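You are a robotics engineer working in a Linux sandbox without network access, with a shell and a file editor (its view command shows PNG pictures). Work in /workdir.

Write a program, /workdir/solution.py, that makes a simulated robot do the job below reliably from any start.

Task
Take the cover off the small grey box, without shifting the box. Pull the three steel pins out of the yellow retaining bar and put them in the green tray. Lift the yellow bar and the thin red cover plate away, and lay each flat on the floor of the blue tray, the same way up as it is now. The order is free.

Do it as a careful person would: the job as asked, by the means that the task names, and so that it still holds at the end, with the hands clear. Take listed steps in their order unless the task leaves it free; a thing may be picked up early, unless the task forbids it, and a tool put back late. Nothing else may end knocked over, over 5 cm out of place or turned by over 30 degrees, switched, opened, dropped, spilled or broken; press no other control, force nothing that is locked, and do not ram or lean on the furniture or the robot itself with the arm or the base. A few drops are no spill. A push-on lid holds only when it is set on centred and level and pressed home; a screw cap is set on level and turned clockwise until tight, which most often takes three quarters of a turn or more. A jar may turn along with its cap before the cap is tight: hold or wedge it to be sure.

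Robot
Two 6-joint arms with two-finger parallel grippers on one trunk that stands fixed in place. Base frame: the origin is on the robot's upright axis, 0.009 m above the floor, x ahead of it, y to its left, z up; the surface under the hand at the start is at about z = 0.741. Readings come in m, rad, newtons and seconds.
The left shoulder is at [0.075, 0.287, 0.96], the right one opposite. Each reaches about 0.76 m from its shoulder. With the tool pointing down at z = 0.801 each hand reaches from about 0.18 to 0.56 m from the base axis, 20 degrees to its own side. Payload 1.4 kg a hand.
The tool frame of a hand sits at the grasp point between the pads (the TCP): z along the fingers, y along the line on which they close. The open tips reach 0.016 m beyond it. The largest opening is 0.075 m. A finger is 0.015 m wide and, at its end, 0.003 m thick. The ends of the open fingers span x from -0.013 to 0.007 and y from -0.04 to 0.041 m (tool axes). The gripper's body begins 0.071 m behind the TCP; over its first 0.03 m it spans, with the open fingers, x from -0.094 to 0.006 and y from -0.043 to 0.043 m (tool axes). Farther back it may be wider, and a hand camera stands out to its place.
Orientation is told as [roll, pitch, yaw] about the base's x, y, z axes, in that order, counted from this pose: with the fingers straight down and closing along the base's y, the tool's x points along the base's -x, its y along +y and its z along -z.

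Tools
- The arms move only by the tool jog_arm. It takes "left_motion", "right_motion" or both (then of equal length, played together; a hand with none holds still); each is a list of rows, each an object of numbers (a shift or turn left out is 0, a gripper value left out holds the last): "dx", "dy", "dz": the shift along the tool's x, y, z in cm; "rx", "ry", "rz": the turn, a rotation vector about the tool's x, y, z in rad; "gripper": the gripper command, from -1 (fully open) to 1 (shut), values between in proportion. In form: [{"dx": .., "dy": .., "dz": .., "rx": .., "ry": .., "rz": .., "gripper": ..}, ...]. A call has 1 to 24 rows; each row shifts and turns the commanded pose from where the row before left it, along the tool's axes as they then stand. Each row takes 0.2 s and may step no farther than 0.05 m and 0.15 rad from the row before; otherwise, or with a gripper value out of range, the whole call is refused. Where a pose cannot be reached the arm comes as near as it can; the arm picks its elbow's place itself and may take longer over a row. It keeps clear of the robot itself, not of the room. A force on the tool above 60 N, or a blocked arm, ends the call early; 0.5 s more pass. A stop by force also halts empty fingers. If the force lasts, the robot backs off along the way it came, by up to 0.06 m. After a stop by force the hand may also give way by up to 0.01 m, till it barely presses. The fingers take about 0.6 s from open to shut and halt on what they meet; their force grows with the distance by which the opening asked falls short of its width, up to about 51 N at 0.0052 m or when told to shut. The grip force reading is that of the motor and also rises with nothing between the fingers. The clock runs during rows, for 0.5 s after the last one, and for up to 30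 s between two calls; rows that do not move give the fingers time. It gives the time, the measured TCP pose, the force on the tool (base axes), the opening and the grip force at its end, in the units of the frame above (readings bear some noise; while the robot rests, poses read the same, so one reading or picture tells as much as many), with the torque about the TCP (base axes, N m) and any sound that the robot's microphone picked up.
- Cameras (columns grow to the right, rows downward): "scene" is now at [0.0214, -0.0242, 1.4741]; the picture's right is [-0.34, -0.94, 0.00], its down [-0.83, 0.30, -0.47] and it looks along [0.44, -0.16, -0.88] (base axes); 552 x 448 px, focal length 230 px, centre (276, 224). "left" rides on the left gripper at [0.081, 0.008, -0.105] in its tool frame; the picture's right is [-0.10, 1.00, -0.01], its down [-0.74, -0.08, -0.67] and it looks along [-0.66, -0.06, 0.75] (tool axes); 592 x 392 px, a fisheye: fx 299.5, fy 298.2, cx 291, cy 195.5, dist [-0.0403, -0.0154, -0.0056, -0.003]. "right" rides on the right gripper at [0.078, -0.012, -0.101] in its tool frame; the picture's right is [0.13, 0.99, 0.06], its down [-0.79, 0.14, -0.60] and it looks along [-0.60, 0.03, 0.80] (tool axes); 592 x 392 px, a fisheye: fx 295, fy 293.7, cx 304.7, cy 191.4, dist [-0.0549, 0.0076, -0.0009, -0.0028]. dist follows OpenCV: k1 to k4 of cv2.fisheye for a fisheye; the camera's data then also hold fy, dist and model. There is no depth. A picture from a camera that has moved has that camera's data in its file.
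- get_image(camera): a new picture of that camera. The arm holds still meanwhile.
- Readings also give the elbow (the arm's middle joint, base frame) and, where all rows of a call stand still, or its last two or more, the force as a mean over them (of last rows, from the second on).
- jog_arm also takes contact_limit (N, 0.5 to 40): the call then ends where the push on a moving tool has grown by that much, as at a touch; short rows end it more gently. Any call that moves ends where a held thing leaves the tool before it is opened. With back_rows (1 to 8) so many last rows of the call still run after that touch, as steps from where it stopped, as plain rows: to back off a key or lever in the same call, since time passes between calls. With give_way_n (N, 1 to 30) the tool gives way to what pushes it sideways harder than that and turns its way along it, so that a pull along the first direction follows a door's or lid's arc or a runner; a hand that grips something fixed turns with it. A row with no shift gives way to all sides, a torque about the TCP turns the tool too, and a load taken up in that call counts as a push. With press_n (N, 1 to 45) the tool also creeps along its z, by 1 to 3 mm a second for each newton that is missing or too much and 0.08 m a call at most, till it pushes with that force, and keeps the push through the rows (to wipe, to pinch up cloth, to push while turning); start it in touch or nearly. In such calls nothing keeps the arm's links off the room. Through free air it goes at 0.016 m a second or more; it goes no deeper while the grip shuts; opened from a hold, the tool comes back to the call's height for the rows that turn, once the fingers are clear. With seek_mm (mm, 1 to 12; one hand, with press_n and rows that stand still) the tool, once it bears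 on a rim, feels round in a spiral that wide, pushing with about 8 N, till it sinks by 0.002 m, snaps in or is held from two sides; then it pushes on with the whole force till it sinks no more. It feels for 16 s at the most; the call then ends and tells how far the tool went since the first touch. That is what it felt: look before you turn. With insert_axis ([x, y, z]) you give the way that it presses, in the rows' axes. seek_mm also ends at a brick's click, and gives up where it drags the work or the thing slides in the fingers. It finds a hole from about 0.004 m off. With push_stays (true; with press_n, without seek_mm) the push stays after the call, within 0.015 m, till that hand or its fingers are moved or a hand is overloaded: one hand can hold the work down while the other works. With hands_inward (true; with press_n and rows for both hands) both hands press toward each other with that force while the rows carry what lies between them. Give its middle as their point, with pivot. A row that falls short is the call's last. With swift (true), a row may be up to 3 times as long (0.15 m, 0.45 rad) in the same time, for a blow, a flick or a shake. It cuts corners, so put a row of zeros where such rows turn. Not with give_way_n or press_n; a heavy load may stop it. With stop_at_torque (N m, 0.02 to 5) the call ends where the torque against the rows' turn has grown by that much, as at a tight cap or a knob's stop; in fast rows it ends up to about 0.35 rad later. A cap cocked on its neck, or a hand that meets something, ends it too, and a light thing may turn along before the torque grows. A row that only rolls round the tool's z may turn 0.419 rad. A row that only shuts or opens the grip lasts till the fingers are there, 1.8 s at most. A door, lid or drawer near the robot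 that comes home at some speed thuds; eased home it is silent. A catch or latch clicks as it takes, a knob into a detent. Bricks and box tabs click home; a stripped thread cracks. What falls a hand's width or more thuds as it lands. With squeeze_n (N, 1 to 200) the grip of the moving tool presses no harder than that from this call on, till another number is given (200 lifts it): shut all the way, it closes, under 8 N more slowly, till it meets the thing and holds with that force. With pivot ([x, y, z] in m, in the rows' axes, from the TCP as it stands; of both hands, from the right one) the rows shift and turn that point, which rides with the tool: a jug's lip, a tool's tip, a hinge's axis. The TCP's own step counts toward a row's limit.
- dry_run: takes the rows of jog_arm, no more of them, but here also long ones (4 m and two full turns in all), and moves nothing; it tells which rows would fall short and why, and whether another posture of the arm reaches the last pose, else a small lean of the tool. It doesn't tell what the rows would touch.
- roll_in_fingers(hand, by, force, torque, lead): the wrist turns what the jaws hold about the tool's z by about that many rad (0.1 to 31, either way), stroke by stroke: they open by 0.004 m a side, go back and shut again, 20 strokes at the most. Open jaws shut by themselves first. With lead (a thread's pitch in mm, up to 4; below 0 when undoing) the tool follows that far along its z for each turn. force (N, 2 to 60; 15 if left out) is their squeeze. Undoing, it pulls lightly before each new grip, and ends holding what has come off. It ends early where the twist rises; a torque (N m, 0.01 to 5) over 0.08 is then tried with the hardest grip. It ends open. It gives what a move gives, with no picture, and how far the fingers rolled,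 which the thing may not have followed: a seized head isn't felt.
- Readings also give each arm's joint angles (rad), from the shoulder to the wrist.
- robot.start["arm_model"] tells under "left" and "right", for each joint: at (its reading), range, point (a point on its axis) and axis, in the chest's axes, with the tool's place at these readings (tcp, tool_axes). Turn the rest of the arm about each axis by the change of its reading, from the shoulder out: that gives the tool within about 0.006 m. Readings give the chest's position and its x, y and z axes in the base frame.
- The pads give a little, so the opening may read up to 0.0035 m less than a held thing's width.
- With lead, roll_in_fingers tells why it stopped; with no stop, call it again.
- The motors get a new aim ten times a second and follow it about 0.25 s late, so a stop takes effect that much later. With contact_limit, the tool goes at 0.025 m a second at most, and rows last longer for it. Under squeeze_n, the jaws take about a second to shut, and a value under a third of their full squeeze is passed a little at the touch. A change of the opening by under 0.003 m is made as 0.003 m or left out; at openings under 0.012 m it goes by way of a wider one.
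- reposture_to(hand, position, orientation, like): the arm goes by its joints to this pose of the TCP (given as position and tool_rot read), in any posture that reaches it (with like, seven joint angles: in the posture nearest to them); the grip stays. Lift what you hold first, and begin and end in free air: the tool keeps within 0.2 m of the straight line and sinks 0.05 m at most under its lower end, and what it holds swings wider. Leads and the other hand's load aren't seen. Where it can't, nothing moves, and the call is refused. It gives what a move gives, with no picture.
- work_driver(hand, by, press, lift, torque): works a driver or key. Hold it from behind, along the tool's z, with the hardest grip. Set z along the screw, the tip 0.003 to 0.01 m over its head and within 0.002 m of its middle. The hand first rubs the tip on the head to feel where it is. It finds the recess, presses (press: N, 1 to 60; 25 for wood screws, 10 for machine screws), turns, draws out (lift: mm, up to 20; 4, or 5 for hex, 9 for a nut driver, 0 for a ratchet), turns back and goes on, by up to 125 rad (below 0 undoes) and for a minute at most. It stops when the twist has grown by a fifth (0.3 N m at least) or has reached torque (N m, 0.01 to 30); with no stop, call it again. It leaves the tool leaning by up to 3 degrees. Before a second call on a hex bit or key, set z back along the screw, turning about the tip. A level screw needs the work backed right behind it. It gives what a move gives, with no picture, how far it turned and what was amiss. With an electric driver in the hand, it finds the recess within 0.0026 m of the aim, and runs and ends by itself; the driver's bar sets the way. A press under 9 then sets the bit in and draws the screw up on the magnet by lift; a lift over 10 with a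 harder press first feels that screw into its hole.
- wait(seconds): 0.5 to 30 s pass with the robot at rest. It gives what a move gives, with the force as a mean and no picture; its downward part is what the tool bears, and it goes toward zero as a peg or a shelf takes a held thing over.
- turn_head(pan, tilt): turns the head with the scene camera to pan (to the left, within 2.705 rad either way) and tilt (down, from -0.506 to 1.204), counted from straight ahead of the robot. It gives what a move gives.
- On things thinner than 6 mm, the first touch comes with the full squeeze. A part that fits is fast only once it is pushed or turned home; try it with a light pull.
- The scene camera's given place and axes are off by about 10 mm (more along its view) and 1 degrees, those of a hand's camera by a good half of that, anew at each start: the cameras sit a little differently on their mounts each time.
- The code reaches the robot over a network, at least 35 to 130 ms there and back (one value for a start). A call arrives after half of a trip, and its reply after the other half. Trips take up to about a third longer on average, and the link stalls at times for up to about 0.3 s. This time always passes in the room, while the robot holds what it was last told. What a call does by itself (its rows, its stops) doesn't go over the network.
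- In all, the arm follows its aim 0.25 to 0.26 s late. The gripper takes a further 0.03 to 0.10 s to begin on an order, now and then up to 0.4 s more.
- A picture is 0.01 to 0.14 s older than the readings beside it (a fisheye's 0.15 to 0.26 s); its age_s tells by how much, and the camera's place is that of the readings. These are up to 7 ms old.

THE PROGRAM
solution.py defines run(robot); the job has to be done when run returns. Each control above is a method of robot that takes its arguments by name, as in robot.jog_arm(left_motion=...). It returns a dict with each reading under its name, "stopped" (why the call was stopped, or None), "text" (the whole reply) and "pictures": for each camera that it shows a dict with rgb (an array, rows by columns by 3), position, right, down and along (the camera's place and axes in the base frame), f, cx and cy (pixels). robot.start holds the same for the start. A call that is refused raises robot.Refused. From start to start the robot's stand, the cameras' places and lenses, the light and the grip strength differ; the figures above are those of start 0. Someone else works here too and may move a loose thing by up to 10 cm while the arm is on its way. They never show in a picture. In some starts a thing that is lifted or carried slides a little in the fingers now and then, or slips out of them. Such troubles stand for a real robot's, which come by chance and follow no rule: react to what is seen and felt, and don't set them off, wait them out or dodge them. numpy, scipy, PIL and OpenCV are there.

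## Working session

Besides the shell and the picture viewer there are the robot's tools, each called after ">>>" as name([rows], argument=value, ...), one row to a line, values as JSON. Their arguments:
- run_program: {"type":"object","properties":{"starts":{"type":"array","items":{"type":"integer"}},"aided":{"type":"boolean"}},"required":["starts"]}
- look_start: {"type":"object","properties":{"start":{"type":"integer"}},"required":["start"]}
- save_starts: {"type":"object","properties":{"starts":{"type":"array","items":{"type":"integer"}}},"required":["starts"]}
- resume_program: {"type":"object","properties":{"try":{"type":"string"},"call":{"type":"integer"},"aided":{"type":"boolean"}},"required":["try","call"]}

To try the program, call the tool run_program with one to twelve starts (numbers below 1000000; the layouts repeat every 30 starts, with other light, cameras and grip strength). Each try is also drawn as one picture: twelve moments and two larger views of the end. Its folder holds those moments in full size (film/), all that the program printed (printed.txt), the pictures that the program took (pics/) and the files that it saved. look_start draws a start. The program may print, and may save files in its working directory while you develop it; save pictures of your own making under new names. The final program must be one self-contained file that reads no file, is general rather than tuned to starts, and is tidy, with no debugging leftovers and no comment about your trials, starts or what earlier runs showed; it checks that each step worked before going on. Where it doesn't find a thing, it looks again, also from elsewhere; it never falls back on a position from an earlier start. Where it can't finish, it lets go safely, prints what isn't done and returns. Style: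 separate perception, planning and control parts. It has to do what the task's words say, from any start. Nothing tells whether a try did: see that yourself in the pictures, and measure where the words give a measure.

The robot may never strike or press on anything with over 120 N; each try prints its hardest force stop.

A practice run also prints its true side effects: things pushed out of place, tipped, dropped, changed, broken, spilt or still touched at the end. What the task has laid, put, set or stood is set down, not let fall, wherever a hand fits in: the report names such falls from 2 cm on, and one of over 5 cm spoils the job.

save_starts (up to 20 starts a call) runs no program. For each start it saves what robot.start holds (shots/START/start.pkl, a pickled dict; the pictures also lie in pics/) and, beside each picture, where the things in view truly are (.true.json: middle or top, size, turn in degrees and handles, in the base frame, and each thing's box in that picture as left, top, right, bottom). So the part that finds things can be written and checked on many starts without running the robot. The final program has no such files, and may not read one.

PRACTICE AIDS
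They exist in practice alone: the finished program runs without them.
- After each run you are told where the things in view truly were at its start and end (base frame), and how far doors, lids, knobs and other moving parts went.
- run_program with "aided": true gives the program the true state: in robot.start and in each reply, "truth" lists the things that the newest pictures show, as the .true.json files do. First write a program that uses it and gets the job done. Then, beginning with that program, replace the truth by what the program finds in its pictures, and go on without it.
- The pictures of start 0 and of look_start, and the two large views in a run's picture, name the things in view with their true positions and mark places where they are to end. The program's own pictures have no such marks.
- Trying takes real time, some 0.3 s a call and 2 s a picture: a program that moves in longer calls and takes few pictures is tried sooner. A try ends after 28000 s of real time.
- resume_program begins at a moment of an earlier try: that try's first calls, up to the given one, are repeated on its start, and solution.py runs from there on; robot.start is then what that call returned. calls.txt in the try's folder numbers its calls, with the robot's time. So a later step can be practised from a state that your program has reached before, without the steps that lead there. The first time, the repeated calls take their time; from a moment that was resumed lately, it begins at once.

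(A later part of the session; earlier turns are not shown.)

```bash
cd /workdir && cat src/2_perception.py
```

```text
# --------------------------------------------------------------------------
# Perception
# --------------------------------------------------------------------------

LEAST_CONTRAST = {"blue": 0.15, "green": 0.08, "yellow": 0.15, "red": 0.25, "dark": 0.25, "grey": 0.08}


def upright(shift, yaw):
    """Spread of a pose that rests on a known level surface."""
    return np.array([shift, shift, 0.1 * MM, 0.1 * DEG, 0.1 * DEG, yaw])


def anyhow(shift, angle):
    return np.repeat([shift, angle], 3)


CREEPING = np.array([0.15 * MM, 0.15 * MM, 0, 0, 0, 0.1 * DEG])  # between two pictures, at rest
SLIDING = np.array([1.5 * MM, 0.3 * MM, 1.5 * MM, 0.7 * DEG, 2 * DEG, 0.7 * DEG])  # and in the fingers


def wrench(points, normals, pivot, axes=np.eye(3)):
    """How far each point moves along its normal for a nudge about the pivot, given in these axes."""
    return np.hstack([normals @ axes, np.cross(points - pivot, normals) @ axes])


class Belief:
    """Mean and covariance of everything that is estimated."""

    def __init__(self):
        self.mean, self.cov = np.zeros(0), np.zeros((0, 0))

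    def add(self, sigma):
        slot = slice(len(self.mean), len(self.mean) + len(sigma))
        self.mean, self.cov = np.pad(self.mean, (0, len(sigma))), np.pad(self.cov, (0, len(sigma)))
        self.loosen(slot, sigma)
        return slot

    def loosen(self, slot, sigma):
        self.cov[slot, slot] += np.diag(np.square(sigma))

    def forget(self, slot, sigma, keep=0.0):
        self.mean[slot] *= keep
        self.cov[slot] *= keep
        self.cov[:, slot] *= keep
        self.loosen(slot, sigma * np.sqrt(1 - keep ** 2))

    def sharpened(self, information):
        """The covariance after measurements that carry this information."""
        cov = np.linalg.solve(np.eye(len(self.mean)) + self.cov @ information, self.cov)
        return (cov + cov.T) / 2


class Hand:
    """Where a hand and its camera truly are, given what the motors read."""

    PLAY = anyhow(1.3 * MM, 0.25 * DEG)

    def __init__(self, belief, start, side):
        self.belief, self.side = belief, side
        self.kinematics = Kinematics(start, side)
        self.reading = self.last_seen = self.kinematics.tool
        self.opening = start[side + "_opening"]
        self.given_mount = inverse(self.reading) @ given_pose(start["pictures"][side])
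        self.mount_slot = belief.add(anyhow(6 * MM, 0.35 * DEG))
        joints, tool, base = np.full(6, 2 * DEG), anyhow(2 * MM, 1 * DEG), anyhow(12 * MM, 1 * DEG)
        self.slot = belief.add(np.concatenate([joints, tool, base, self.PLAY]))
        # These errors turn the tool by degrees, yet leave the fingertips near their reading.
        at_tips = self.error_model(self.reading)[:3] / (MM * np.array([[7], [7], [12]]))
        information = np.zeros_like(belief.cov)
        information[self.slot, self.slot] = at_tips.T @ at_tips
        belief.cov = belief.sharpened(information)

    def error_model(self, reading):
        """The tool's nudge for each unit of joint, tool, base and play error."""
        model = np.zeros(reading.shape[:-2] + (6, 24))
        model[..., :6] = self.kinematics.jacobian(self.kinematics.solve(reading))
        model[..., :3, 6:9] = model[..., 3:, 9:12] = axes_of(reading)
        model[..., 12:18] = model[..., 18:] = np.eye(6)
        model[..., :3, 15:18] = np.cross((origin(reading) - self.kinematics.shoulder)[..., None, :], np.eye(3))
        return model

    def error(self, reading):
        return self.error_model(reading) @ self.belief.mean[self.slot]

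    def reading_for(self, pose):
        return nudged(pose, -self.error(nudged(pose, -self.error(pose))))

    def joints_for(self, pose):
        return self.kinematics.solve(self.reading_for(pose))

    def forget_play(self):
        """The gears' play is the less known the farther the hand has moved since its last picture."""
        moved = norm(difference(self.reading, self.last_seen) * anyhow(1, 0.15))
        self.belief.forget(slice(self.slot.stop - 6, self.slot.stop), self.PLAY, 0.9 * np.exp(-moved / 0.1))
        self.last_seen = self.reading

    @property
    def pose(self):
        return nudged(self.reading, self.error(self.reading))

    @property
    def mount(self):
        return nudged(self.given_mount, self.belief.mean[self.mount_slot])


class Thing:
    """A rigid thing whose pose is kept relative to its holder: a hand, another thing or none."""

    def __init__(self, belief, name, shape, colour):
        self.belief, self.name, self.shape, self.colour = belief, name, shape, colour
        self.slot = belief.add(anyhow(MM, DEG))
        self.holder, self.guess = None, None

    def put(self, pose, sigma, holder=None):
        self.holder, self.guess = holder, inverse(holder.pose) @ pose if holder else pose
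        self.belief.forget(self.slot, sigma)

    def lose(self):
        self.holder, self.guess = None, None

    @property
    def known(self):
        return self.guess is not None and getattr(self.holder, "known", True)

    @property
    def relative(self):
        return nudged(self.guess, self.belief.mean[self.slot])

    @property
    def pose(self):
        return self.holder.pose @ self.relative if self.holder else self.relative


def given_pose(picture):
    axes = np.transpose([picture["right"], picture["down"], picture["along"]])
    return frame(picture["position"] - TABLE_GUESS, Rotation.from_matrix(axes).as_matrix())


def sample(image, pixels, outside=None):
    pixels = pixels.astype(np.float32)
    border = cv2.BORDER_REPLICATE if outside is None else cv2.BORDER_CONSTANT
    return cv2.remap(image, pixels[..., 0], pixels[..., 1], cv2.INTER_LINEAR, None, border, outside or 0)


class View:
    """A picture with its lens, its colour maps and the mask of what the robot hides."""

    def __init__(self, picture, hand):
        self.hand, self.given = hand, given_pose(picture)
        self.focal = np.array([picture["f"], picture.get("fy", picture["f"])])
        self.centre = np.array([picture["cx"], picture["cy"]]) - 0.5
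        self.fisheye = picture["dist"] if picture.get("model") == "fisheye" else None
        self.rgb = np.asarray(picture["rgb"], np.float32)
        self.hidden = np.zeros(self.rgb.shape[:2], np.float32)
        level = np.log(cv2.GaussianBlur(self.rgb, (0, 0), 0.7) + 15)
        r, g, b = level.transpose(2, 0, 1)
        self.maps = {
            "blue": b - r - 0.25 * g,
            "green": 0.85 * g - (r + b) / 2 - 0.5 * np.maximum(np.abs(r - b) - 0.25, 0),
            "yellow": np.minimum(r, g) - b - np.maximum(np.abs(r - g - 0.08) - 0.1, 0),
            "red": r - np.maximum(g, b),
            "dark": -level.max(2),
            "grey": level}

    def project(self, points):
        """Pixels of points that are given in the camera's frame."""
        flat, depth = points[..., :2], points[..., 2:]
        if self.fisheye is None:
            return flat / np.maximum(depth, 0.02) * self.focal + self.centre
        angle = np.arctan2(norm(flat)[..., None], depth)
        bent = angle * np.polyval([*self.fisheye[::-1], 1], np.minimum(angle, 1.25) ** 2)
        return unit(flat) * bent * self.focal + self.centre

    def hide_own_hand(self):
        def pixels(points):
            return self.project(apply(inverse(self.hand.mount), points)).round().astype(np.int32)

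        body = pixels(grid([0], np.linspace(-55, 55, 9), [-56]) * MM)
        body = np.vstack([body, body[[-1, 0]] + np.int32([0, len(self.hidden)])])
        for polygon in [body] + [pixels(finger) for finger in Jaws(self.hand.opening).fingers]:
            cv2.fillPoly(self.hidden, [polygon], 1)
        rows, columns = np.indices(self.hidden.shape)
        self.hidden[norm((np.dstack([columns, rows]) - self.centre) / self.focal) > 0.97] = 1
        self.hidden = cv2.dilate(self.hidden, np.ones((7, 7)))

    def hide_balls(self, centres, radii):
        for centre, radius, pixel in zip(centres, radii, self.project(centres)):
            if centre[2] > radius:
                distance = centre[2] if self.fisheye is None else norm(centre)
                cv2.circle(self.hidden, tuple(map(int, pixel)), int(self.focal[0] * radius / distance) + 4, 1, -1)

    def across(self, image, pixels, normals, offsets, outside=None):
        """The image along each normal, averaged a little along the edge."""
        spots = pixels[:, None] + offsets[..., None] * normals[:, None]
        sideways = (normals[:, ::-1] * [1, -1])[:, None]
        return sum(sample(image, spots + shift * sideways, outside) for shift in (-1, 0, 1)) / 3

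    def find_edges(self, colour, pixels, normals, reach):
        """How far out along each normal the colour ends, and how much to trust that (0 to 1)."""
        offsets = np.arange(-np.ceil(reach.max()) - 2, np.ceil(reach.max()) + 2.1, 0.5)
        profile = self.across(self.maps[colour], pixels, normals, offsets)
        drop, offsets = (profile[:, :-8] - profile[:, 8:]) / LEAST_CONTRAST[colour], offsets[4:-4]
        if colour == "grey":
            drop = np.abs(drop).max(2)
        drop[self.across(self.hidden, pixels, normals, offsets, 1) > 0] = 0
        nearness = np.exp(-0.5 * (offsets / reach[:, None]) ** 2) * (np.abs(offsets) <= reach[:, None])
        best = (np.minimum(drop, 4 + 0.1 * drop) * nearness).argmax(1)
        contrast, found = drop[np.arange(len(best)), best], offsets[best]
        for _ in range(3):
            colours = self.across(self.rgb, pixels, normals, found[:, None] + np.linspace(-3, 3, 13)) + 5
            inner, outer = colours[:, :3].mean(1), colours[:, -3:].mean(1)
            change = inner - outer
            if colour not in ("dark", "grey"):  # go by hue alone, which shadows leave in place
                change = change - unit(inner + outer) * dot(change, unit(inner + outer))[:, None]
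            share = dot(colours[:, 3:-3].mean(1) - outer, change) / (dot(inner - outer, change) + 1e-6)
            found = found + np.clip((share - 0.5) * 3.5, -0.6, 0.6)
        glare = np.maximum(inner, outer).max(1) > 250
        return found, (contrast > 1) * np.minimum(contrast / 2.5, 1) ** 2 * np.where(glare, 0.2, 1)


Match = namedtuple("Match", "rows offsets trust edges pixels")
Support = namedtuple("Support", "share count")


def robust_normal_equations(match, residuals, width, weight):
    """Information and pull of a match; each edge may be off as a whole, and outliers fade."""
    w = weight * match.trust / (1 + (residuals / width) ** 2) ** 2 / width ** 2
    members = (match.edges == np.unique(match.edges)[:, None]) * w
    edge_trust = (members @ match.trust + 1e-9) / (members.sum(1) + 1e-9)
    shared = members @ match.rows
    damped = shared.T / (members.sum(1) + weight * edge_trust / (0.3 * width) ** 2)
    weighted = match.rows.T * w
    return weighted @ match.rows - damped @ shared, weighted @ match.offsets - damped @ (members @ match.offsets)


def blocked(eye, points, half):
    """Whether a centred box of this half size stands between the eye and each point."""
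    rays = np.where(points == eye, 1e-9, points - eye)
    low, high = (-half - eye) / rays, (half - eye) / rays
    enter, leave = np.minimum(low, high).max(1), np.maximum(low, high).min(1)
    return (enter < leave) & (leave > 0) & (enter < 1 - 3 * MM / norm(rays))


class World:
    """All that is known of the parts, the hands and the cameras."""

    def __init__(self, start):
        self.belief = belief = Belief()
        self.hands = {side: Hand(belief, start, side) for side in ("left", "right")}
        self.head_slot = belief.add(anyhow(14 * MM, 1.2 * DEG))
        self.green = Thing(belief, "green tray", GREEN_TRAY, "green")
        self.blue = Thing(belief, "blue tray", BLUE_TRAY, "blue")
        self.box = Thing(belief, "grey box", BOX, "grey")
        self.plate = Thing(belief, "red plate", PLATE, "red")
        self.bar = Thing(belief, "yellow bar", BAR, "yellow")
        self.pins = [Thing(belief, f"pin {i + 1}", PIN, "grey") for i in range(len(PIN_SEATS))]

    @property
    def things(self):
        return [t for t in (self.green, self.blue, self.box, self.plate, self.bar, *self.pins) if t.known]

    @property
    def parts(self):
        return [*self.pins, self.bar, self.plate]

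    def tray_for(self, part):
        return self.green if part.shape is PIN else self.blue

    def lying_on(self, part):
        """The other parts that rest on this one or in it."""
        def covers(other):
            points = apply(inverse(part.pose) @ other.pose, other.shape.rim())
            over = (np.abs(points[:, :2]) < part.shape.half[:2] - MM).all(1)
            return over.any() and points[over, 2].mean() > part.shape.half[2]

        direct = [p for p in self.parts if p is not part and p.known and covers(p)]
        return direct + [p for p in self.pins if p.holder in direct and p not in direct]

    def is_placed(self, part):
        """Whether the part is within its tray's walls and, unless it is a pin, flat on the floor."""
        tray = self.tray_for(part)
        if not (part.known and tray.known) or isinstance(part.holder, Hand):
            return False
        pose = inverse(tray.pose) @ part.pose
        height = origin(pose)[2] + tray.shape.half[2] - Tray.FLOOR
        if part.shape is PIN:
            return (np.abs(origin(pose)[:2]) < tray.shape.inside).all() and height < PIN.half[2] + 4 * MM
        within = (np.abs(apply(pose, part.shape.rim())[:, :2]) < tray.shape.inside + MM).all()
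        return within and tilt_of(pose) < 4 * DEG and abs(height - part.shape.half[2]) < 3 * MM

    def eye(self, view):
        if view.hand:
            return view.hand.pose @ view.hand.mount
        return nudged(view.given, self.belief.mean[self.head_slot])

    def view_of(self, camera, picture):
        """Prepare a picture; wide open fingers in it also show how the camera sits on its hand."""
        hand = self.hands.get(camera)
        view = View(picture, hand)
        if hand:
            hand.reading = view.given @ inverse(hand.given_mount)
            hand.forget_play()
            if hand.opening > Jaws.WIDEST - MM:
                self.fit(view, [hand])
            view.hide_own_hand()
        for other in self.hands.values():
            if other is not hand:
                centres, radii = arm_balls(other)
                view.hide_balls(apply(inverse(self.eye(view)), centres), radii)
        return view

    def match(self, view, target, poses, limit):
        """Compare a thing's outline, or that of the hand's own fingers, with the picture."""
        hand, eye, pose = view.hand, poses[view], poses[target]
        shape, colour = (Jaws(Jaws.WIDEST), "dark") if target is hand else (target.shape, target.colour)
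        seen_from = origin(inverse(pose) @ eye)
        outline = shape.outline(seen_from, (2 if shape is PIN else 3) * norm(seen_from) / view.focal[0])
        points, outward = apply(pose, outline.points), outline.normals @ axes_of(pose).T
        pixels, ahead, beside = (view.project(apply(inverse(eye) @ pose, outline.points + 1e-5 * direction))
                                 for direction in (0, outline.tangents, outline.normals))
        normals = unit(ahead - pixels)[:, ::-1] * [1, -1]
        scale = dot(beside - pixels, normals) / 1e-5
        normals *= np.sign(scale)[:, None]

        visible = sample(view.hidden, pixels[:, None] + normals[:, None] * [[-3], [3]], 1).max(1) == 0
        for other in self.things:
            if other is not target and target is not hand:
                into = inverse(poses[other])
                for middle, half in other.shape.boxes:
                    margin = [2 * MM, 2 * MM, 0] if other.shape is PIN else 0.3 * MM
                    visible &= ~blocked(origin(into @ eye) - middle, apply(into, points) - middle, half + margin)
        if not visible.any():
            return None
        points, outward, pixels, normals = points[visible], outward[visible], pixels[visible], normals[visible]

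        rows = np.zeros((len(points), len(self.belief.mean)))
        link = target
        while isinstance(link, Thing):
            rows[:, link.slot] = wrench(points, outward, origin(poses[link]), axes_of(poses[link.holder]))
            link = link.holder
        rows[:, hand.mount_slot if hand else self.head_slot] = -wrench(points, outward, origin(eye), axes_of(poses[hand]))
        for mover, sign in ((link, 1), (hand, -1)):
            if mover and link is not hand:
                rows[:, mover.slot] = sign * wrench(points, outward, origin(poses[mover])) @ mover.error_model(mover.reading)
        rows *= np.abs(scale[visible, None])
        reach = np.clip(3 * np.sqrt(dot(rows @ self.belief.cov, rows)), 3, limit)
        return Match(rows, *view.find_edges(colour, pixels, normals, reach), outline.edges[visible], pixels)

    def fit(self, view, targets, limits=(40, 20, 10, 5, 3, 3)):
        """Update the belief from the targets' outlines; tells how well the picture supports each."""
        belief, prior = self.belief, self.belief.mean.copy()
        for limit in limits:
            poses = {body: body.pose for body in [*self.things, *self.hands.values()]}
            poses.update({view: self.eye(view), None: np.eye(4)})
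            matches = {t: m for t in targets if (m := self.match(view, t, poses, limit))}
            step = np.zeros_like(prior)
            for width in np.geomspace(limit / 1.5, max(0.7, limit / 8), 4):
                information, pull = np.zeros_like(belief.cov), np.zeros_like(prior)
                for target, m in matches.items():
                    weight = 0.15 if getattr(target, "colour", "") == "grey" else 1
                    more, extra = robust_normal_equations(m, m.offsets - m.rows @ step, width, weight)
                    information += more
                    pull += extra
                cov = belief.sharpened(information)
                step = prior - belief.mean + cov @ (pull + information @ (belief.mean - prior))
            belief.mean += step
        belief.cov = cov
        return {t: Support(np.mean((m.trust > 0) & (np.abs(m.offsets - m.rows @ step) < 1.5)), len(m.trust))
                for t, m in matches.items()}

    def track(self, view):
        """Follow all things in the picture; returns those that should show in it but do not."""
        missing = []
        for thing in self.things:
            self.belief.loosen(thing.slot, SLIDING if isinstance(thing.holder, Hand) else CREEPING)
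        while True:
            before = self.belief.mean.copy(), self.belief.cov.copy()
            self.support = self.fit(view, [t for t in self.things if t not in missing])
            doubtful = [t for t, s in self.support.items() if s.count >= 20 and s.share < 0.4]
            if not doubtful:
                return missing
            missing.append(min(doubtful, key=lambda t: self.support[t].share))
            self.belief.mean, self.belief.cov = before

    def patches(self, view, colour, half, height, count=3):
        """Level poses at this height where the picture shows a patch of the colour and half size."""
        cell, cells = 2.5 * MM, 480
        middle = np.array([0.5, 0, height])
        lattice = (np.dstack([*np.indices((cells, cells)), np.full((cells, cells), cells / 2)]) - cells / 2) * cell
        pixels = view.project(apply(inverse(self.eye(view)), lattice + middle))
        seen = 1 - sample(view.hidden, pixels, 1)
        value = sample(view.maps[colour], pixels)
        layers = np.dstack([seen, seen * value, seen * value ** 2])
        long, wide = (2 * half[:2] / cell).round().astype(int)
        found = []
        for yaw in np.arange(0, 180, 5) * DEG:
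            turned = sample(layers, (lattice @ turn(Z, yaw).T)[..., 1::-1] / cell + cells / 2, 0)

            def averages(rows, columns):
                sums = cv2.blur(turned, (columns | 1, rows | 1))
                return sums[..., 0], *(sums[..., k] / (sums[..., 0] + 1e-4) for k in (1, 2))

            share, inner, square = averages(long - 2, wide - 2)
            drops = []
            for axis, size, strip in ((0, long, averages(3, wide)), (1, wide, averages(long, 3))):
                for shift in (size // 2 + 5, -(size // 2 + 5)):
                    drops.append(np.where(np.roll(strip[0], shift, axis) > 0.2, inner - np.roll(strip[1], shift, axis), 0))
            score = np.mean(drops, 0) + np.min(drops, 0) - np.sqrt(np.maximum(square - inner ** 2, 0))
            score = np.where(share > 0.5, score, -1)
            peaks = np.argwhere((score == cv2.dilate(score, np.ones((15, 15)))) & (score > LEAST_CONTRAST[colour] / 2))
            found += [(score[i, j], frame(turn(Z, yaw) @ lattice[i, j] + middle, turn(Z, yaw))) for i, j in peaks]
        best = []
        for _, pose in sorted(found, key=lambda entry: -entry[0]):
            if len(best) < count and all(norm(origin(pose) - origin(other)) > 0.03 for other in best):
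                best.append(pose)
        return best

    def adopt(self, view, thing, poses, sigma, least=0.55):
        """Give the thing the pose, among these, whose refined outline the picture supports best."""
        before, best = (self.belief.mean, self.belief.cov), None
        for rank, pose in enumerate(poses):
            self.belief.mean, self.belief.cov = before[0].copy(), before[1].copy()
            thing.put(pose, sigma)
            support = self.fit(view, [thing], (12, 6, 3, 3)).get(thing, Support(0, 0))
            merit = support.share - 0.05 * rank
            if support.count >= 12 and support.share >= least and (best is None or merit > best[0]):
                best = merit, thing.pose
        self.belief.mean, self.belief.cov = before
        if best:
            thing.put(best[1], sigma)
        else:
            thing.lose()
        return best is not None

    def find_level(self, view, thing, foot):
        """Search the whole picture for a coloured thing that stands level at this height."""
        poses = self.patches(view, thing.colour, thing.shape.half, foot + thing.shape.half[2])
        return self.adopt(view, thing, poses, upright(25 * MM, 6 * DEG))

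    def find_stack(self, view):
        """Find the bar, and expect the plate and the box under it and the pins in it."""
        if not self.find_level(view, self.bar, 2 * (BOX.half[2] + PLATE.half[2])):
            return False
        below = -BAR.half[2]
        for thing in (self.plate, self.box):
            thing.put(raised(self.bar.pose, below - thing.shape.half[2]), upright(3 * MM, 2 * DEG))
            below -= 2 * thing.shape.half[2]
            shared = np.eye(len(self.belief.mean))
            shared[thing.slot, self.bar.slot] = np.eye(6)
            self.belief.cov = shared @ self.belief.cov @ shared.T
        for pin, seat in zip(self.pins, PIN_SEATS):
            pin.put(self.bar.pose @ seat, upright(MM, DEG), self.bar)
        return True


def hand_balls(hand, opening):
    """Centres (tool frame) and radii of balls that stand for the fingers, the gripper and its camera."""
    fingers = []
    for z in (14.8, 8, 0, -10, -22, -36, -52, -68):
        thickness = np.interp(z, [-55, -13, 14.8], [25, 7.5, 2.5])
        back, front = -3.4 - 0.88 * (14.8 - z), min(8.7, 7.1 + 0.3 * (14.8 - z))
        sides = opening / 2 / MM + np.array([0, thickness])
        fingers.append(grid([back, front], [*sides, *-sides], [z], [0]))
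    body = grid([-75, -45, -15], [-45, -15, 15, 45], [-90], [26])
    camera = (origin(hand.mount) - 10 * MM * axes_of(hand.mount)[:, 2]) / MM
    bracket = np.linspace([*camera, 28], [-20, 0, -140, 16], 4)
    balls = np.vstack([*fingers, body, bracket, [[-44, 0, -135, 40], [-44, 0, -175, 44]]]) * MM
    return balls[:, :3], balls[:, 3]


def arm_balls(hand):
    """Balls round the whole arm as it now stands."""
    joints = hand.kinematics.forward(hand.kinematics.solve(hand.reading))[1]
    links = np.linspace(joints[1:-1], joints[2:], 9).reshape(-1, 3)
    centres, radii = hand_balls(hand, hand.opening)
    return np.vstack([links, apply(hand.pose, centres)]), np.r_[np.full(len(links), 0.045), radii + 6 * MM]
```

```bash
cd /workdir && cat src/3_planning.py src/4_control.py src/5_task.py
```

```text
# --------------------------------------------------------------------------
# Planning
# --------------------------------------------------------------------------

RELEASE_PLAY = 7 * MM  # how much wider than a part the jaws open to let it go
CORNERS = grid(*[(-1, 1)] * 3)

# A grip is the hand's pose in the part's frame, a spot the part's pose in its tray's frame.
Options = namedtuple("Options", "cost grip width opening spot")


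def chosen(options, index):
    return Options(*(column[index] for column in options))


class Terrain:
    """The table and the things on it, as upright boxes to be kept off."""

    def __init__(self, things):
        boxes = [(np.eye(2), np.zeros(2), np.full(2, 9.0), 0.0)]
        for thing in things:
            for middle, half in thing.shape.boxes:
                corners = apply(thing.pose, middle + half * CORNERS)
                centre, size, angle = cv2.minAreaRect(np.float32(corners[:, :2] / MM))
                axes = turn(Z, -angle * DEG)[:2, :2]
                boxes.append((axes, axes @ centre * MM, np.array(size) * MM / 2, corners[:, 2].max()))
        self.boxes = boxes

    def gaps(self, poses, centres, radii):
        """For each box: its level gap to each ball, and how far that ball hangs below its top."""
        placed = apply(poses, centres)
        for axes, middle, half, top in self.boxes:
            beyond = np.maximum(np.abs(placed[..., :2] @ axes.T - middle) - half, 0)
            yield np.hypot(beyond[..., 0], beyond[..., 1]) - radii, top - placed[..., 2] + radii

    def room(self, poses, centres, radii=0):
        """How far the balls could move sideways at each pose."""
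        return np.min([np.where(depth > MM / 2, gap, 1).min(-1) for gap, depth in self.gaps(poses, centres, radii)], 0)

    def rise(self, poses, margin, centres, radii=0):
        """How far each pose has to go up for the balls to clear everything by the margin."""
        depths = [np.where(gap < margin, depth, -1).max(-1) for gap, depth in self.gaps(poses, centres, radii)]
        return np.maximum(np.max(depths, 0) + margin, 0)


def crowding(room):
    return np.where(room > MM, np.polyval([1, 1.5, 0], 4 * MM / np.maximum(room, MM)), np.inf)


def strain(hand, poses):
    """A cost for working near the end of the arm's reach, infinite beyond it."""
    typical = frame(origin(poses).reshape(-1, 3).mean(0), hand_axes(bearing(hand, poses).mean(), 30 * DEG))
    joints = hand.kinematics.solve(nudged(raised(poses, 20 * MM), -hand.error(typical)))
    slack = hand.kinematics.slack(joints)
    return np.where(slack > 0.01, (0.07 / np.maximum(slack, 0.01)) ** 2, np.inf)


def bearing(hand, poses):
    away = origin(poses) - hand.kinematics.shoulder
    return np.arctan2(away[..., 1], away[..., 0])


def stance(part):
    """The turn from a level frame to the part's own, and the part's half size in that level frame."""
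    if part.shape is not PIN or abs(part.pose[2, 2]) > 0.7:
        return np.eye(4), part.shape.half
    up = unit(part.pose[2, :3] * [1, 1, 0])
    return frame(axes=np.array([Z, np.cross(up, Z), up])), PIN.half[::-1]


def grip_depth(part):
    return min(17 * MM, 1.5 * stance(part)[1][2] - 0.5 * MM)


def pinch(heading, lean, depth):
    """Hand poses whose pads reach this deep below the origin and bear evenly about it."""
    axes = hand_axes(heading, lean)
    pad = Jaws.PAD @ axes.swapaxes(-1, -2)
    top = pad[..., 2].min(-1, keepdims=True) + depth
    touching = (pad[..., 2] < top)[..., None]
    middle = (pad * touching).sum(-2) / touching.sum(-2)
    return frame(-np.concatenate([middle[..., :2], top], -1), axes)


def grips(world, hand, part):
    """The ways in which the hand can take the part from where it is."""
    own, half = stance(part)
    standing = half[2] == PIN.half[2]
    headings = np.arange(0, 360, 15 if standing else 90) * DEG
    offsets = [0] if standing else np.linspace(-0.5, 0.5, 7) * half[0]
    heading, lean, offset = grid(headings, np.arange(0, 46, 5) * DEG, offsets).T
    poses = pinch(heading, lean, grip_depth(part))
    poses[:, :3, 3] += offset[:, None] * (turn(Z, heading) @ X) + half[2] * Z
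    width = 2 * np.where(np.abs(np.sin(heading)) > 0.7, half[0], half[1])
    grip = inverse(own) @ poses
    effort = strain(hand, part.pose @ grip) + (lean / (35 * DEG)) ** 2 + (offset / (0.25 * half[0])) ** 2

    terrain = Terrain(t for t in world.things if t is not part and t not in world.lying_on(part))
    found = []
    for span, play in grid(np.unique(width[width < Jaws.WIDEST]), [20 * MM, 8 * MM]):
        opening, these = min(span + play, Jaws.WIDEST), width == span
        room = np.minimum(terrain.room(part.pose @ grip[these], *hand_balls(hand, opening)), opening - span)
        count = these.sum()
        found.append((effort[these] + crowding(room), grip[these], width[these], np.full(count, opening), np.zeros(count)))
    options = Options(*map(np.concatenate, zip(*found)))
    return chosen(options, np.isfinite(options.cost))


def transfers(world, hand, part, options, tilts=np.eye(4)):
    """For each free spot in the part's tray, the best of these grips to set it down with."""
    own, half = stance(part)
    tray = world.tray_for(part)
    step, yaw_step = {PIN: (8, 30), BAR: (3, 5), PLATE: (6, 15)}[part.shape]
    across = [np.arange(-(h // (step * MM)), h / (step * MM)) * step * MM for h in tray.shape.inside]
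    x, y, z, yaw = grid(*across, [half[2] + Tray.FLOOR - tray.shape.half[2]], np.arange(0, 360, yaw_step) * DEG).T
    spots = frame(np.stack([x, y, z], -1), turn(Z, yaw))
    spots = spots[(np.abs(apply(spots, half * CORNERS)[..., :2]) < tray.shape.inside - 2 * MM).all((1, 2))] @ own
    terrain = Terrain(t for t in world.things if t is not part)
    fit = crowding(terrain.room(tray.pose @ spots, part.shape.rim()))
    spots, fit = spots[np.isfinite(fit)], fit[np.isfinite(fit)]
    if not len(spots) or not len(options.cost):
        return chosen(options, slice(0))

    tilts = np.broadcast_to(tilts, options.grip.shape)
    poses = (tray.pose @ spots)[:, None] @ (tilts @ options.grip)
    costs = options.cost + strain(hand, poses)
    best = costs.argmin(1)
    poses, options = poses[np.arange(len(best)), best], chosen(options, best)
    cost = costs.min(1) + fit + (norm(difference(tray.pose @ spots, part.pose)[:, 3:]) / 2.5) ** 2
    for width in np.unique(options.width):
        these = np.isfinite(cost) & (options.width == width)
        cost[these] += crowding(terrain.room(poses[these], *hand_balls(hand, width + RELEASE_PLAY)))
    order = np.argsort(cost)[:np.isfinite(cost).sum()]
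    return chosen(options._replace(cost=cost, spot=spots @ tilts[best]), order)


def leaving_room(world, hand, options):
    """Add to each of the bar's transfers the cost of the best one that it leaves for the plate."""
    later = transfers(world, hand, world.plate, grips(world, hand, world.plate))
    if not len(later.cost):
        return options
    later = chosen(later, np.unique(np.geomspace(1, len(later.cost), 600).astype(int)) - 1)
    fingers = apply(later.grip, (later.width[:, None, None] / 2 + 9 * MM) * np.array([Y, -Y]) + 10 * MM * Z)
    taken = np.concatenate([apply(later.spot, fingers), apply(later.spot, (PLATE.half * CORNERS)[::2])], 1)
    extra = []
    for spot in options.spot:
        gap = norm(np.maximum(np.abs(apply(inverse(spot), taken)) - BAR.half, 0)[..., :2]).min(1)
        extra.append(np.min(later.cost + crowding(gap)))
    return options._replace(cost=options.cost + np.minimum(extra, 100))


def best_transfer(world, hand, part, options, tilts=np.eye(4)):
    options = transfers(world, hand, part, options, tilts)
    if part is world.bar and world.plate.known and not world.is_placed(world.plate):
        options = leaving_room(world, hand, options)
    return chosen(options, options.cost.argmin()) if len(options.cost) else None


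def plan_pick(world, hand, part):
    """The grip that serves best both for taking the part and for setting it down, or None."""
    options = grips(world, hand, part)
    order = np.argsort(options.cost)
    _, first = np.unique(options.grip[order].round(6), axis=0, return_index=True)
    return best_transfer(world, hand, part, chosen(options, order[np.sort(first)[:60]]))


def plan_place(world, hand, part, width):
    """The best spot for a part as it now sits in the fingers; it is let go tilted only if it must be."""
    own, half = stance(part)
    grip = inverse(part.relative)
    angles = np.array([0, 4, -4, 8, -8, 15, -15, 25, -25, 40, -40]) * DEG
    tilts = frame(axes=turn(axes_of(own @ grip)[:, 1], angles))
    lift = -apply(tilts, half * CORNERS)[..., 2].min(1) - half[2]
    same = np.ones(len(angles))
    options = Options(np.abs(angles) * half.max() / MM, same[:, None, None] * grip, same * width, same * width, same)
    return best_transfer(world, hand, part, options, inverse(own) @ raised(tilts, lift) @ own)


def plan_path(world, hand, goal, margin, opening):
    """Up, over and down to the goal, no higher than the hand and its load have to go."""
    centres, radii = hand_balls(hand, opening)
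    for load in (t for t in world.things if t.holder is hand):
        rim = apply(load.relative, load.shape.rim())
        centres, radii = np.vstack([centres, rim]), np.pad(radii, (0, len(rim)))
    terrain = Terrain(t for t in world.things if t.holder is not hand)
    step = min(margin, 25 * MM)
    over = np.concatenate([[hand.pose], line(hand.pose, goal, step)])
    height = origin(over)[:, 2] + terrain.rise(over, margin, centres, radii)
    height = np.minimum(np.maximum.accumulate(height), np.maximum.accumulate(height[::-1])[::-1])
    padded = np.pad(height, 1, mode="edge")
    over = raised(over, np.max([padded[:-2], height, padded[2:]], 0) - origin(over)[:, 2])
    corners = [hand.pose, *over, goal]
    return np.concatenate([line(a, b, 1.5 * step) for a, b in zip(corners, corners[1:])])


def plan_vantage(world, hand, target, distance, aside=0.0):
    """A pose from which the hand's camera sees the target past the fingertips, or None."""
    heading, lean, ahead = grid(np.arange(-60, 61, 15) * DEG, np.arange(0, 41, 5) * DEG, np.array([24, 32, 42]) * DEG).T
    axes = hand_axes(bearing(hand, frame(target)) + heading, lean)
    poses = frame(target - times(axes, origin(hand.mount) + distance * turn(-Y, ahead) @ Z), axes)
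    rise = Terrain(world.things).rise(poses, 30 * MM, *hand_balls(hand, Jaws.WIDEST))
    poses = raised(poses, rise)
    cost = strain(hand, poses) + ((heading - aside) / 0.5) ** 2 + (lean / 0.5) ** 2 + (ahead / 0.5) ** 2 + rise / 0.03
    return poses[cost.argmin()] if np.isfinite(cost.min()) else None


# --------------------------------------------------------------------------
# Control
# --------------------------------------------------------------------------

class Trouble(Exception):
    """A step did not work."""


class Lag:
    """How far each joint trails its command: a bias, plus friction in the way that it last moved."""

    def __init__(self):
        self.values = np.transpose([np.zeros(6), [0.003, 0.014, 0.006, 0.006, 0.005, 0.004]])
        self.cov = np.tile(np.diag([0.008, 0.002]) ** 2, (6, 1, 1))

    def __call__(self, way):
        bias, friction = self.values.T
        return bias + way * friction

    def learn(self, way, shortfall, distance):
        self.cov[:, 0, 0] += (0.0007 + 0.008 * distance) ** 2
        effect = np.transpose([np.abs(way), way])
        shared = times(self.cov, effect)
        gain = shared / (dot(effect, shared) + 0.004 ** 2)[:, None]
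        self.values += gain * np.clip(shortfall, -0.015, 0.015)[:, None]
        self.cov -= gain[:, :, None] * shared[:, None]


class Arm:
    """Steers one soft arm."""

    ROW_KEYS = ("dx", "dy", "dz", "rx", "ry", "rz")
    MOST_ROWS = 24
    JERKINESS = np.array([0.5, 1.6, 1.1, 1.1, 0.8, 0.5]) / 1000

    def __init__(self, robot, hand):
        self.robot, self.hand, self.kinematics, self.lag = robot, hand, hand.kinematics, Lag()
        self.restart(robot.start)

    def note(self, reply):
        side = self.hand.side
        axes = Rotation.from_euler("xyz", reply[side + "_tool_rot"]).as_matrix() @ TOOL_DOWN
        self.hand.reading = frame(reply[side + "_position"] - TABLE_GUESS, axes)
        self.hand.opening = reply[side + "_opening"]

    def restart(self, reply):
        """Rows count from the commanded pose, so make that pose known by commanding the present one."""
        side = self.hand.side
        self.note(reply)
        self.command = self.hand.reading
        with suppress(self.robot.Refused):
            self.note(self.robot.reposture_to(
                hand=side, position=reply[side + "_position"], orientation=reply[side + "_tool_rot"]))

    def jog(self, rows, **limits):
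        for first in range(0, len(rows), self.MOST_ROWS):
            reply = self.robot.jog_arm(**{self.hand.side + "_motion": rows[first:first + self.MOST_ROWS]}, **limits)
            self.note(reply)
            if reply["stopped"]:
                self.restart(reply)
                raise Trouble(reply["stopped"])

    def come_to_rest(self):
        for _ in range(5):
            before = self.hand.reading
            self.note(self.robot.wait(seconds=0.5))
            if norm(origin(self.hand.reading) - origin(before)) < 0.6 * MM:
                return

    def drive(self, path, free=True):
        """Take the joints along a path, then ease the command so that friction holds them there."""
        here = self.kinematics.solve(self.hand.reading)
        last, ways = here, [np.zeros(6)]
        for joints in path:
            moves = np.abs(joints - last) > 4e-4
            ways.append(np.where(moves, np.sign(joints - last), ways[-1]))
            last = np.where(moves, joints, last)
        aims = path + self.lag(np.array(ways[1:]))
        aims = np.array([here + self.lag(0.7 * ways[1]), *aims, *[aims[-1]] * 3, path[-1] + self.lag(0)])
        rows = []
        for aim in self.kinematics.forward(aims)[0]:
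            for pose in line(self.command, aim, 0.045, 0.14):
                row = difference(inverse(self.command) @ pose, np.eye(4)) * anyhow(100, 1)
                rows.append(dict(zip(self.ROW_KEYS, row.tolist())))
                self.command = pose
        self.jog(rows)
        self.come_to_rest()
        if free:
            self.lag.learn(ways[-1], path[-1] - self.kinematics.solve(self.hand.reading), norm(path[-1] - here))

    def follow(self, poses, free=True):
        self.drive(self.hand.joints_for(poses), free)

    def slide(self, goal, free=True):
        self.follow(line(self.hand.pose, goal, 5 * MM), free)

    def is_at(self, goal, tolerance):
        error = difference(goal, self.hand.pose)
        return (np.abs(error[:3]) < tolerance).all() and norm(error[3:]) < 1.5 * DEG

    def settle(self, goal, tolerance, tries=5):
        """Creep up to the goal with as few joints as will do, since each one that moves does so in jerks."""
        weights, subsets = np.r_[tolerance.min() / tolerance, 0.1, 0.1, 0.1], grid(*[(0, 1)] * 6)[1:]
        for _ in range(tries):
            if self.is_at(goal, tolerance):
                return
            here, error = self.kinematics.solve(self.hand.reading), difference(goal, self.hand.pose) * weights
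            effect = self.kinematics.jacobian(here) * weights[:, None] * subsets[:, None]
            back = effect.swapaxes(1, 2)
            steps = times(np.linalg.inv(back @ effect + 1e-4 * np.eye(6)), back @ error)
            cost = norm(error - times(effect, steps)) ** 2 + np.square(effect * self.JERKINESS).sum((1, 2))
            self.drive(here + steps[[cost.argmin()]])

    def open(self, opening):
        self.jog([{"gripper": float(np.clip(1 - 2 * opening / Jaws.WIDEST, -1, 1))}, {"dx": 0}])

    def shut(self, force):
        self.jog([{"gripper": 1}, {"dx": 0}, {"dx": 0}], squeeze_n=force)


# --------------------------------------------------------------------------
# The job
# --------------------------------------------------------------------------

SQUEEZE = {PIN: 20, BAR: 25, PLATE: 15}


class Job:
    def __init__(self, robot):
        self.robot, self.world = robot, World(robot.start)
        self.arms = {side: Arm(robot, hand) for side, hand in self.world.hands.items()}
        self.arm = self.arms["right"]
        for side in self.arms:
            self.world.view_of(side, robot.start["pictures"][side])

    @property
    def hand(self):
        return self.arm.hand

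    def view(self, camera):
        return self.world.view_of(camera, self.robot.get_image(camera=camera)["pictures"][camera])

    def look(self):
        return self.world.track(self.view(self.hand.side))

    def travel(self, goal, margin):
        self.arm.follow(plan_path(self.world, self.hand, goal, margin, self.hand.opening))

    def park(self):
        side = np.sign(self.hand.kinematics.shoulder[1])
        self.travel(frame([0.27, 0.38 * side, 0.21], TOOL_DOWN), 40 * MM)

    def inspect(self, thing, distance=0.25, aside=0.0):
        self.travel(plan_vantage(self.world, self.hand, origin(thing.pose), distance, aside), 30 * MM)
        return self.look()

    def survey(self):
        world = self.world
        for self.arm in self.arms.values():
            self.park()
        self.robot.turn_head(pan=0, tilt=0.95)
        view = self.view("scene")
        world.find_level(view, world.green, 0)
        world.find_level(view, world.blue, 0)
        world.find_stack(view)
        world.track(view)
        self.inspect(world.bar, 0.27)
        self.inspect(world.blue, 0.25, -0.3)
        self.inspect(world.bar, 0.2, -0.6)

    def pick(self, part, plan):
        arm, hand = self.arm, self.hand
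        hover = 12 * MM + grip_depth(part)
        tolerance = MM * np.array([1.5, 1.5, 0.6 if part.shape is PLATE else 2])
        arm.open(plan.opening)
        self.travel(raised(part.pose @ plan.grip, hover), 15 * MM)
        self.world.belief.loosen(part.slot, 5 * CREEPING)
        self.look()
        arm.settle(raised(part.pose @ plan.grip, hover), MM * np.array([3, 3, 6]))
        arm.slide(raised(part.pose @ plan.grip, 1 * MM))
        for _ in range(4):
            self.look()
            if arm.is_at(part.pose @ plan.grip, 1.25 * tolerance):
                break
            arm.settle(part.pose @ plan.grip, tolerance)
        arm.shut(SQUEEZE[part.shape])
        self.world.belief.loosen(part.slot, 5 * CREEPING)
        self.look()
        if not -4 * MM < hand.opening - plan.width < 1.5 * MM:
            arm.open(plan.opening)
            arm.slide(raised(hand.pose, hover))
            raise Trouble(f"the fingers did not close on the {part.name}")
        part.put(part.pose, SLIDING / 2, hand)
        arm.slide(raised(hand.pose, 22 * MM if part.shape is PIN else 10 * MM))
        self.look()

    def place(self, part, width):
        arm, hand, tray = self.arm, self.hand, self.world.tray_for(part)
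        plan = plan_place(self.world, hand, part, width)

        def goal(height):
            return raised(tray.pose @ plan.spot @ inverse(part.relative), height)

        self.travel(goal(18 * MM), 12 * MM)
        self.look()
        arm.settle(goal(16 * MM), MM * np.array([2, 2, 5]))
        arm.slide(goal(4 * MM))
        self.look()
        arm.slide(goal(-2 * MM), free=False)
        self.look()
        pose = part.pose
        arm.open(width + RELEASE_PLAY)
        part.put(pose, anyhow(1.5 * MM, 1.5 * DEG), tray)
        arm.slide(raised(hand.pose, 30 * MM))
        arm.open(Jaws.WIDEST)
        self.look()

    def work(self):
        self.survey()
        for part in self.world.parts:
            try:
                plan = plan_pick(self.world, self.hand, part)
                self.pick(part, plan)
                self.place(part, plan.width)
            except Trouble as trouble:
                print(trouble)
                part.lose()
                self.look()
                self.arm.slide(raised(self.hand.pose, 30 * MM))
                self.arm.open(Jaws.WIDEST)
                for aside in (-0.6, 0.6):
                    self.inspect(self.world.box, 0.25, aside)
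                    self.inspect(self.world.tray_for(part), 0.25, aside)
        self.inspect(self.world.blue)
        self.inspect(self.world.green)
        self.park()
        self.world.track(self.view("scene"))
        print("Done" if all(self.world.is_placed(p) for p in self.world.parts) else "Not done", self.arm.lag.values.T[:, 1:4].ravel() * 1e3)


def run(robot):
    Job(robot).work()
```

```bash
cd /workdir && cat dev/rec.py dev/lib.py dev/ana.py dev/tr.py dev/show.py dev/draw.py dev/tips.py t_plan.py
```

```text
# ---- development recorder ----
import pickle as _pk, time as _tm, traceback as _tb, io as _io
_real_run = run
_NAMES = {"green tray": "pass tray", "blue tray": "workpiece tray", "grey box": "controller module", "red plate": "blank plate", "yellow bar": "dowel pin holder"}
def _dump(o):
    class P(_pk.Pickler):
        def persistent_id(s, x):
            if isinstance(x, type) and globals().get(x.__name__) is x and x.__module__ == World.__module__: return x.__name__
            if isinstance(x, Block):
                for k, v in globals().items():
                    if v is x: return k
        def reducer_override(s, x):
            if not isinstance(x, (type, tuple)) and type(x).__module__ == World.__module__ and globals().get(type(x).__name__) is type(x):
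                import copyreg
                return copyreg._reconstructor, (type(x), object, None), x.__dict__
            return NotImplemented
    b = _io.BytesIO(); P(b).dump(o); return b.getvalue()
def run(robot):
    np.set_printoptions(precision=1, suppress=True, linewidth=200)
    CALLS, LOOKS, OUT = [], [], []
    S = dict(truth=robot.start.get('truth', []), t=0, npic=0)
    def log(*a): OUT.append(f"[{len(CALLS)} t{S['t']:.0f}] " + ' '.join(map(str, a)))
    import builtins
    def pr(*a): log('PRINT', *a); builtins.print(*a)
    globals()['print'] = pr
    class R:
        start = robot.start; Refused = robot.Refused
        def __getattr__(s, n):
            def f(**k):
                try: d = getattr(robot, n)(**k)
                except robot.Refused as e: log('REFUSED', n, e); raise
                CALLS.append((n, k, {a: b for a, b in d.items() if a != 'pictures'}))
                S['t'] = d.get('time', S['t'])
                if n == 'get_image': S['truth'] = d.get('truth', []); S['npic'] += 1
                if d.get('stopped'): log('STOPPED', d['stopped'])
                for a in d:
                    if 'sound' in a or 'heard' in a: log('SOUND', d[a])
                if 'squeeze_n' in k: log('shut', [(d[x + '_opening'], d[x + '_gripper_force']) for x in ('left', 'right') if x + '_motion' in k])
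                return d
            return f
    vo, tr = World.view_of, World.track
    def view_of(w, cam, pic):
        LOOKS.append(dict(call=len(CALLS), cam=cam, n=S['npic'], pic={k: v for k, v in pic.items() if k != 'rgb'}, world=_dump(w), truth=S['truth']))
        return vo(w, cam, pic)
    def track(w, view, *a, **k):
        m = tr(w, view, *a, **k); o = []
        LOOKS[-1]['after'] = _dump(w)
        for t in w.things:
            s = w.support.get(t); x = t.name.split()[0][:3] + (t.name[-1] if t.shape is PIN else '') + (f":{s.share:.2f}/{s.count}" if s else ':-')
            o.append(x)
        log('look', len(LOOKS) - 1, [f.name for f in _tb.extract_stack()[-4:-1]], 'MISSING' if m else '', *[t.name for t in m], '|', *o)
        return m
    World.view_of, World.track = view_of, track
    for name in ('plan_pick', 'plan_place'):
        def wrap(fn, name=name):
            def g(w, h, part, *a):
                t0 = _tm.process_time(); p = fn(w, h, part, *a)
                if p is None: log(name, part.name, h.side, 'NONE'); return p
                hp = part.pose @ p.grip; pl = w.tray_for(part).pose @ p.spot @ p.grip
                log(name, part.name, h.side, f'cost {p.cost:.2f} w {p.width*1e3:.0f}/{p.opening*1e3:.0f} lean {180-tilt_of(hp)/DEG:.0f}/{180-tilt_of(pl)/DEG:.0f} head {yaw_of(-hp)/DEG:.0f}/{yaw_of(-pl)/DEG:.0f} grip', origin(p.grip) * 1e3, 'spot', origin(p.spot) * 1e3, f'yaw {yaw_of(p.spot)/DEG:.0f} tilt {tilt_of(p.spot)/DEG:.0f} q3 {h.joints_for(hp)[2]:.2f}/{h.joints_for(pl)[2]:.2f} cpu {_tm.process_time()-t0:.1f}')
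                return p
            return g
        globals()[name] = wrap(globals()[name])
    try: _real_run(R())
    except Exception: pr(_tb.format_exc())
    log('cpu', _tm.process_time())
    open('log.txt', 'w').write('\n'.join(OUT) + '\n')
    st = dict(robot.start, pictures={c: {k: v for k, v in p.items() if k != 'rgb'} for c, p in robot.start['pictures'].items()})
    _pk.dump((st, CALLS, LOOKS), open('log.pkl', 'wb'))
import sys,pickle,time,glob,io,os,json
sys.path.insert(0,'/workdir/dev')
from draw import *
for f in sorted(glob.glob('/workdir/src/*.py')): exec(compile(open(f).read(),f,'exec'))
np.set_printoptions(precision=1,suppress=True,linewidth=200)
class _U(pickle.Unpickler):
    def persistent_load(s,k): return globals()[k]
def undump(b): return _U(io.BytesIO(b)).load()
class Run:
    def __init__(s,d):
        s.d=d if os.path.isdir(d) else '/workdir/runs/'+d
        s.start,s.calls,s.looks=pickle.load(open(s.d+'/log.pkl','rb'))
        s.files=sorted([f for f in glob.glob(s.d+'/pics/*.png') if not os.path.basename(f).startswith('000_')],key=lambda f:int(os.path.basename(f).split('_')[0]))
    def file(s,i):
        l=s.looks[i];return s.files[l['n']-1] if l['n'] else f"{s.d}/pics/000_{l['cam']}.png"
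    def pic(s,i): return dict(s.looks[i]['pic'],rgb=cv2.imread(s.file(i))[...,::-1].copy())
    def before(s,i):
        W=undump(s.looks[i]['world']);return W,W.view_of(s.looks[i]['cam'],s.pic(i))
    def after(s,i):
        W0,v=s.before(i)
        if 'after' not in s.looks[i]: return W0,v
        W=undump(s.looks[i]['after']);v.hand=W.hands.get(s.looks[i]['cam']);return W,v
import sys,pickle,glob,numpy as np,os
np.set_printoptions(precision=1,suppress=True,linewidth=200)
for d in sorted(sum([glob.glob(f'/workdir/runs/{a}*') for a in sys.argv[1:]],[])):
    if not os.path.exists(d+'/log.pkl'): print(d,'no log');continue
    st,C,L=pickle.load(open(d+'/log.pkl','rb'));last={};ev=[];first={}
    for i,tr in enumerate([st.get('truth',[])]+[c[2].get('truth',[]) for c in C]):
        for t in tr:
            if 'centre' in t and t['name'] in('pass tray','workpiece tray','controller module','cap screw'):
                p=np.array(t['centre']);n=t['name'];first.setdefault(n,p)
                if n in last and np.linalg.norm(p-last[n][0])>.0018: ev.append(f"   call {i}: {n} moved {(p-last[n][0])*1e3} yaw {t['yaw']-last[n][1]}")
                last[n]=p,t['yaw']
    lines=open(d+'/log.txt').read().split('\n')
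    print(os.path.basename(d),lines[-2],'looks',len(L))
    for e in ev: print(e)
    for l in lines:
        if any(k in l for k in('STOPPED','SOUND','PRINT','REFUSED','NONE','Error','File')) and 'np.True_, np.True_, np.True_, np.True_, np.True_' not in l and 'Done' not in l: print('  ',l[:220])
import sys,pickle,numpy as np
st,C,L=pickle.load(open(f'/workdir/runs/{sys.argv[1]}/log.pkl','rb'));prev=set()
for i in range(int(sys.argv[2]),min(len(C),int(sys.argv[3]))+1):
    n,k,r=C[i-1];cur={(t['name'],tuple(t['centre']),t['yaw'],t['tilt']) for t in r.get('truth',[]) if 'centre' in t}
    s='left' if 'left_motion' in k else 'right'
    print(i,n,len(k.get(s+'_motion',[])),r.get('time'),r.get(s+'_position'),r.get(s+'_opening'),r.get(s+'_ft_force'),sorted(cur-prev) if i>int(sys.argv[2]) else '');prev|=cur
import sys; sys.path.insert(0,'/workdir/dev')
from lib import *
# usage: show.py cols scale run:i,j,k ...   (suffix r = raw)
cols,sc=int(sys.argv[1]),float(sys.argv[2]);ims=[]
for a in sys.argv[3:]:
    d,ii=a.split(':');R=Run(d)
    for i in ii.split(','):
        if i.endswith('r'): im=cv2.resize(cv2.imread(R.file(int(i[:-1]))),None,fx=sc,fy=sc,interpolation=2)
        elif i.endswith('b'): im=overlay(0,*R.before(int(i[:-1])),sc)
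        else: im=overlay(0,*R.after(int(i)),sc)
        cv2.putText(im,f'{d} {i}',(5,14),0,.45,(255,255,255),1);ims.append(im)
tile(ims,cols,'/workdir/v/a.png')
import cv2,numpy as np
def overlay(g,W,view,sc=1.5):
    im=view.rgb[...,::-1].copy();im[view.hidden>0]*=.7
    im=cv2.resize(im.astype(np.uint8),None,fx=sc,fy=sc,interpolation=2)
    poses={b:b.pose for b in [*W.things,*W.hands.values()]};poses.update({view:W.eye(view),None:np.eye(4)})
    for t in W.things:
        m=W.match(view,t,poses,3)
        if m:
            for q,d,tr in zip(m.pixels,m.offsets,m.trust):
                x,y=((q+.5)*sc).astype(int);im[y:y+1+(sc>1.2),x:x+1+(sc>1.2)]=(255,0,255) if tr>0 and abs(d)<1.5 else (0,255,255)
    return im
def tile(ims,cols,out):
    h=max(i.shape[0] for i in ims);w=max(i.shape[1] for i in ims)
    ims=[np.pad(i,((0,h-i.shape[0]),(0,w-i.shape[1]),(0,0))) for i in ims]
    while len(ims)%cols: ims.append(0*ims[0])
    cv2.imwrite(out,np.vstack([np.hstack(ims[i:i+cols]) for i in range(0,len(ims),cols)]))
import sys; sys.path.insert(0,'/workdir/dev')
from lib import *
for d in sorted(sum([glob.glob(f'/workdir/runs/{a}*') for a in sys.argv[1:]],[])):
    R=Run(d)
    for j,l in enumerate(R.looks):
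        if l['n'] and R.calls[l['call']-2][1].get('squeeze_n')==SQUEEZE[PLATE] and 'after' in l:
            o=[]
            for k in (j-1,j):
                W=undump(R.looks[k]['after']);h=W.hands['right']
                if W.plate.known: o+=[apply(inverse(W.plate.pose)@h.pose,Jaws.PAD+s*.02*Y)[:,2].min()*1e3+2 for s in(1,-1)]
            b=[t['centre'] for k in R.looks[:j+3] for t in k['truth'] if t['name']=='controller module']
            print(d[14:],'tips before/after',np.array(o),'lean',round(180-tilt_of(h.pose)/DEG),'open',h.opening,'box moved',(np.array(b[-1])-b[0])*1e3 if b else '')
import sys; sys.path.insert(0,'dev')
from lib import *
for n in map(int,sys.argv[1:]):
    st=pickle.load(open(f'shots/{n}/start.pkl','rb'));W=World(st)
    T={}
    for f in glob.glob(f'shots/{n}/pics/*.true.json'):
        for t in json.load(open(f))['things']:
            if 'centre' in t: T[t['name']]=t
    b=T['controller module'];yaw=(b['yaw']+90)*DEG;P=frame([*b['centre'][:2],0],turn(Z,yaw))
    if P[0,1]>0: P=P@frame(axes=turn(Z,np.pi))
    s=upright(MM,DEG)
    W.box.put(raised(P,.03),s);W.plate.put(raised(P,.062),s);W.bar.put(raised(P,.072),s)
    W.green.put(P@frame([0,.1305,.0125]),s);W.blue.put(P@frame([0,-.1605,.007]),s)
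    for p,seat in zip(W.pins,PIN_SEATS): p.put(W.bar.pose@seat,s,W.bar)
    h=W.hands['right'];print('layout',n,origin(W.blue.pose)*1000,yaw_of(P)/DEG)
    for part in W.parts:
        t0=time.time();p=plan_pick(W,h,part)
        if p is None: print(part.name,'NONE');continue
        hp=part.pose@p.grip;pl=W.tray_for(part).pose@p.spot@p.grip
        print('  ',part.name,f'cost {p.cost:.2f} w {p.width*1e3:.0f}/{p.opening*1e3:.0f} lean {180-tilt_of(hp)/DEG:.0f} head {yaw_of(-hp)/DEG:.0f}/{yaw_of(-pl)/DEG:.0f} grip',origin(p.grip)*1e3,'spot',origin(p.spot)[:2]*1e3,f'yaw {yaw_of(p.spot)/DEG:.0f} q3 {h.joints_for(hp)[2]:.2f}/{h.joints_for(pl)[2]:.2f} cpu {time.time()-t0:.1f}')
        part.put(W.tray_for(part).pose@p.spot,s,W.tray_for(part))
```

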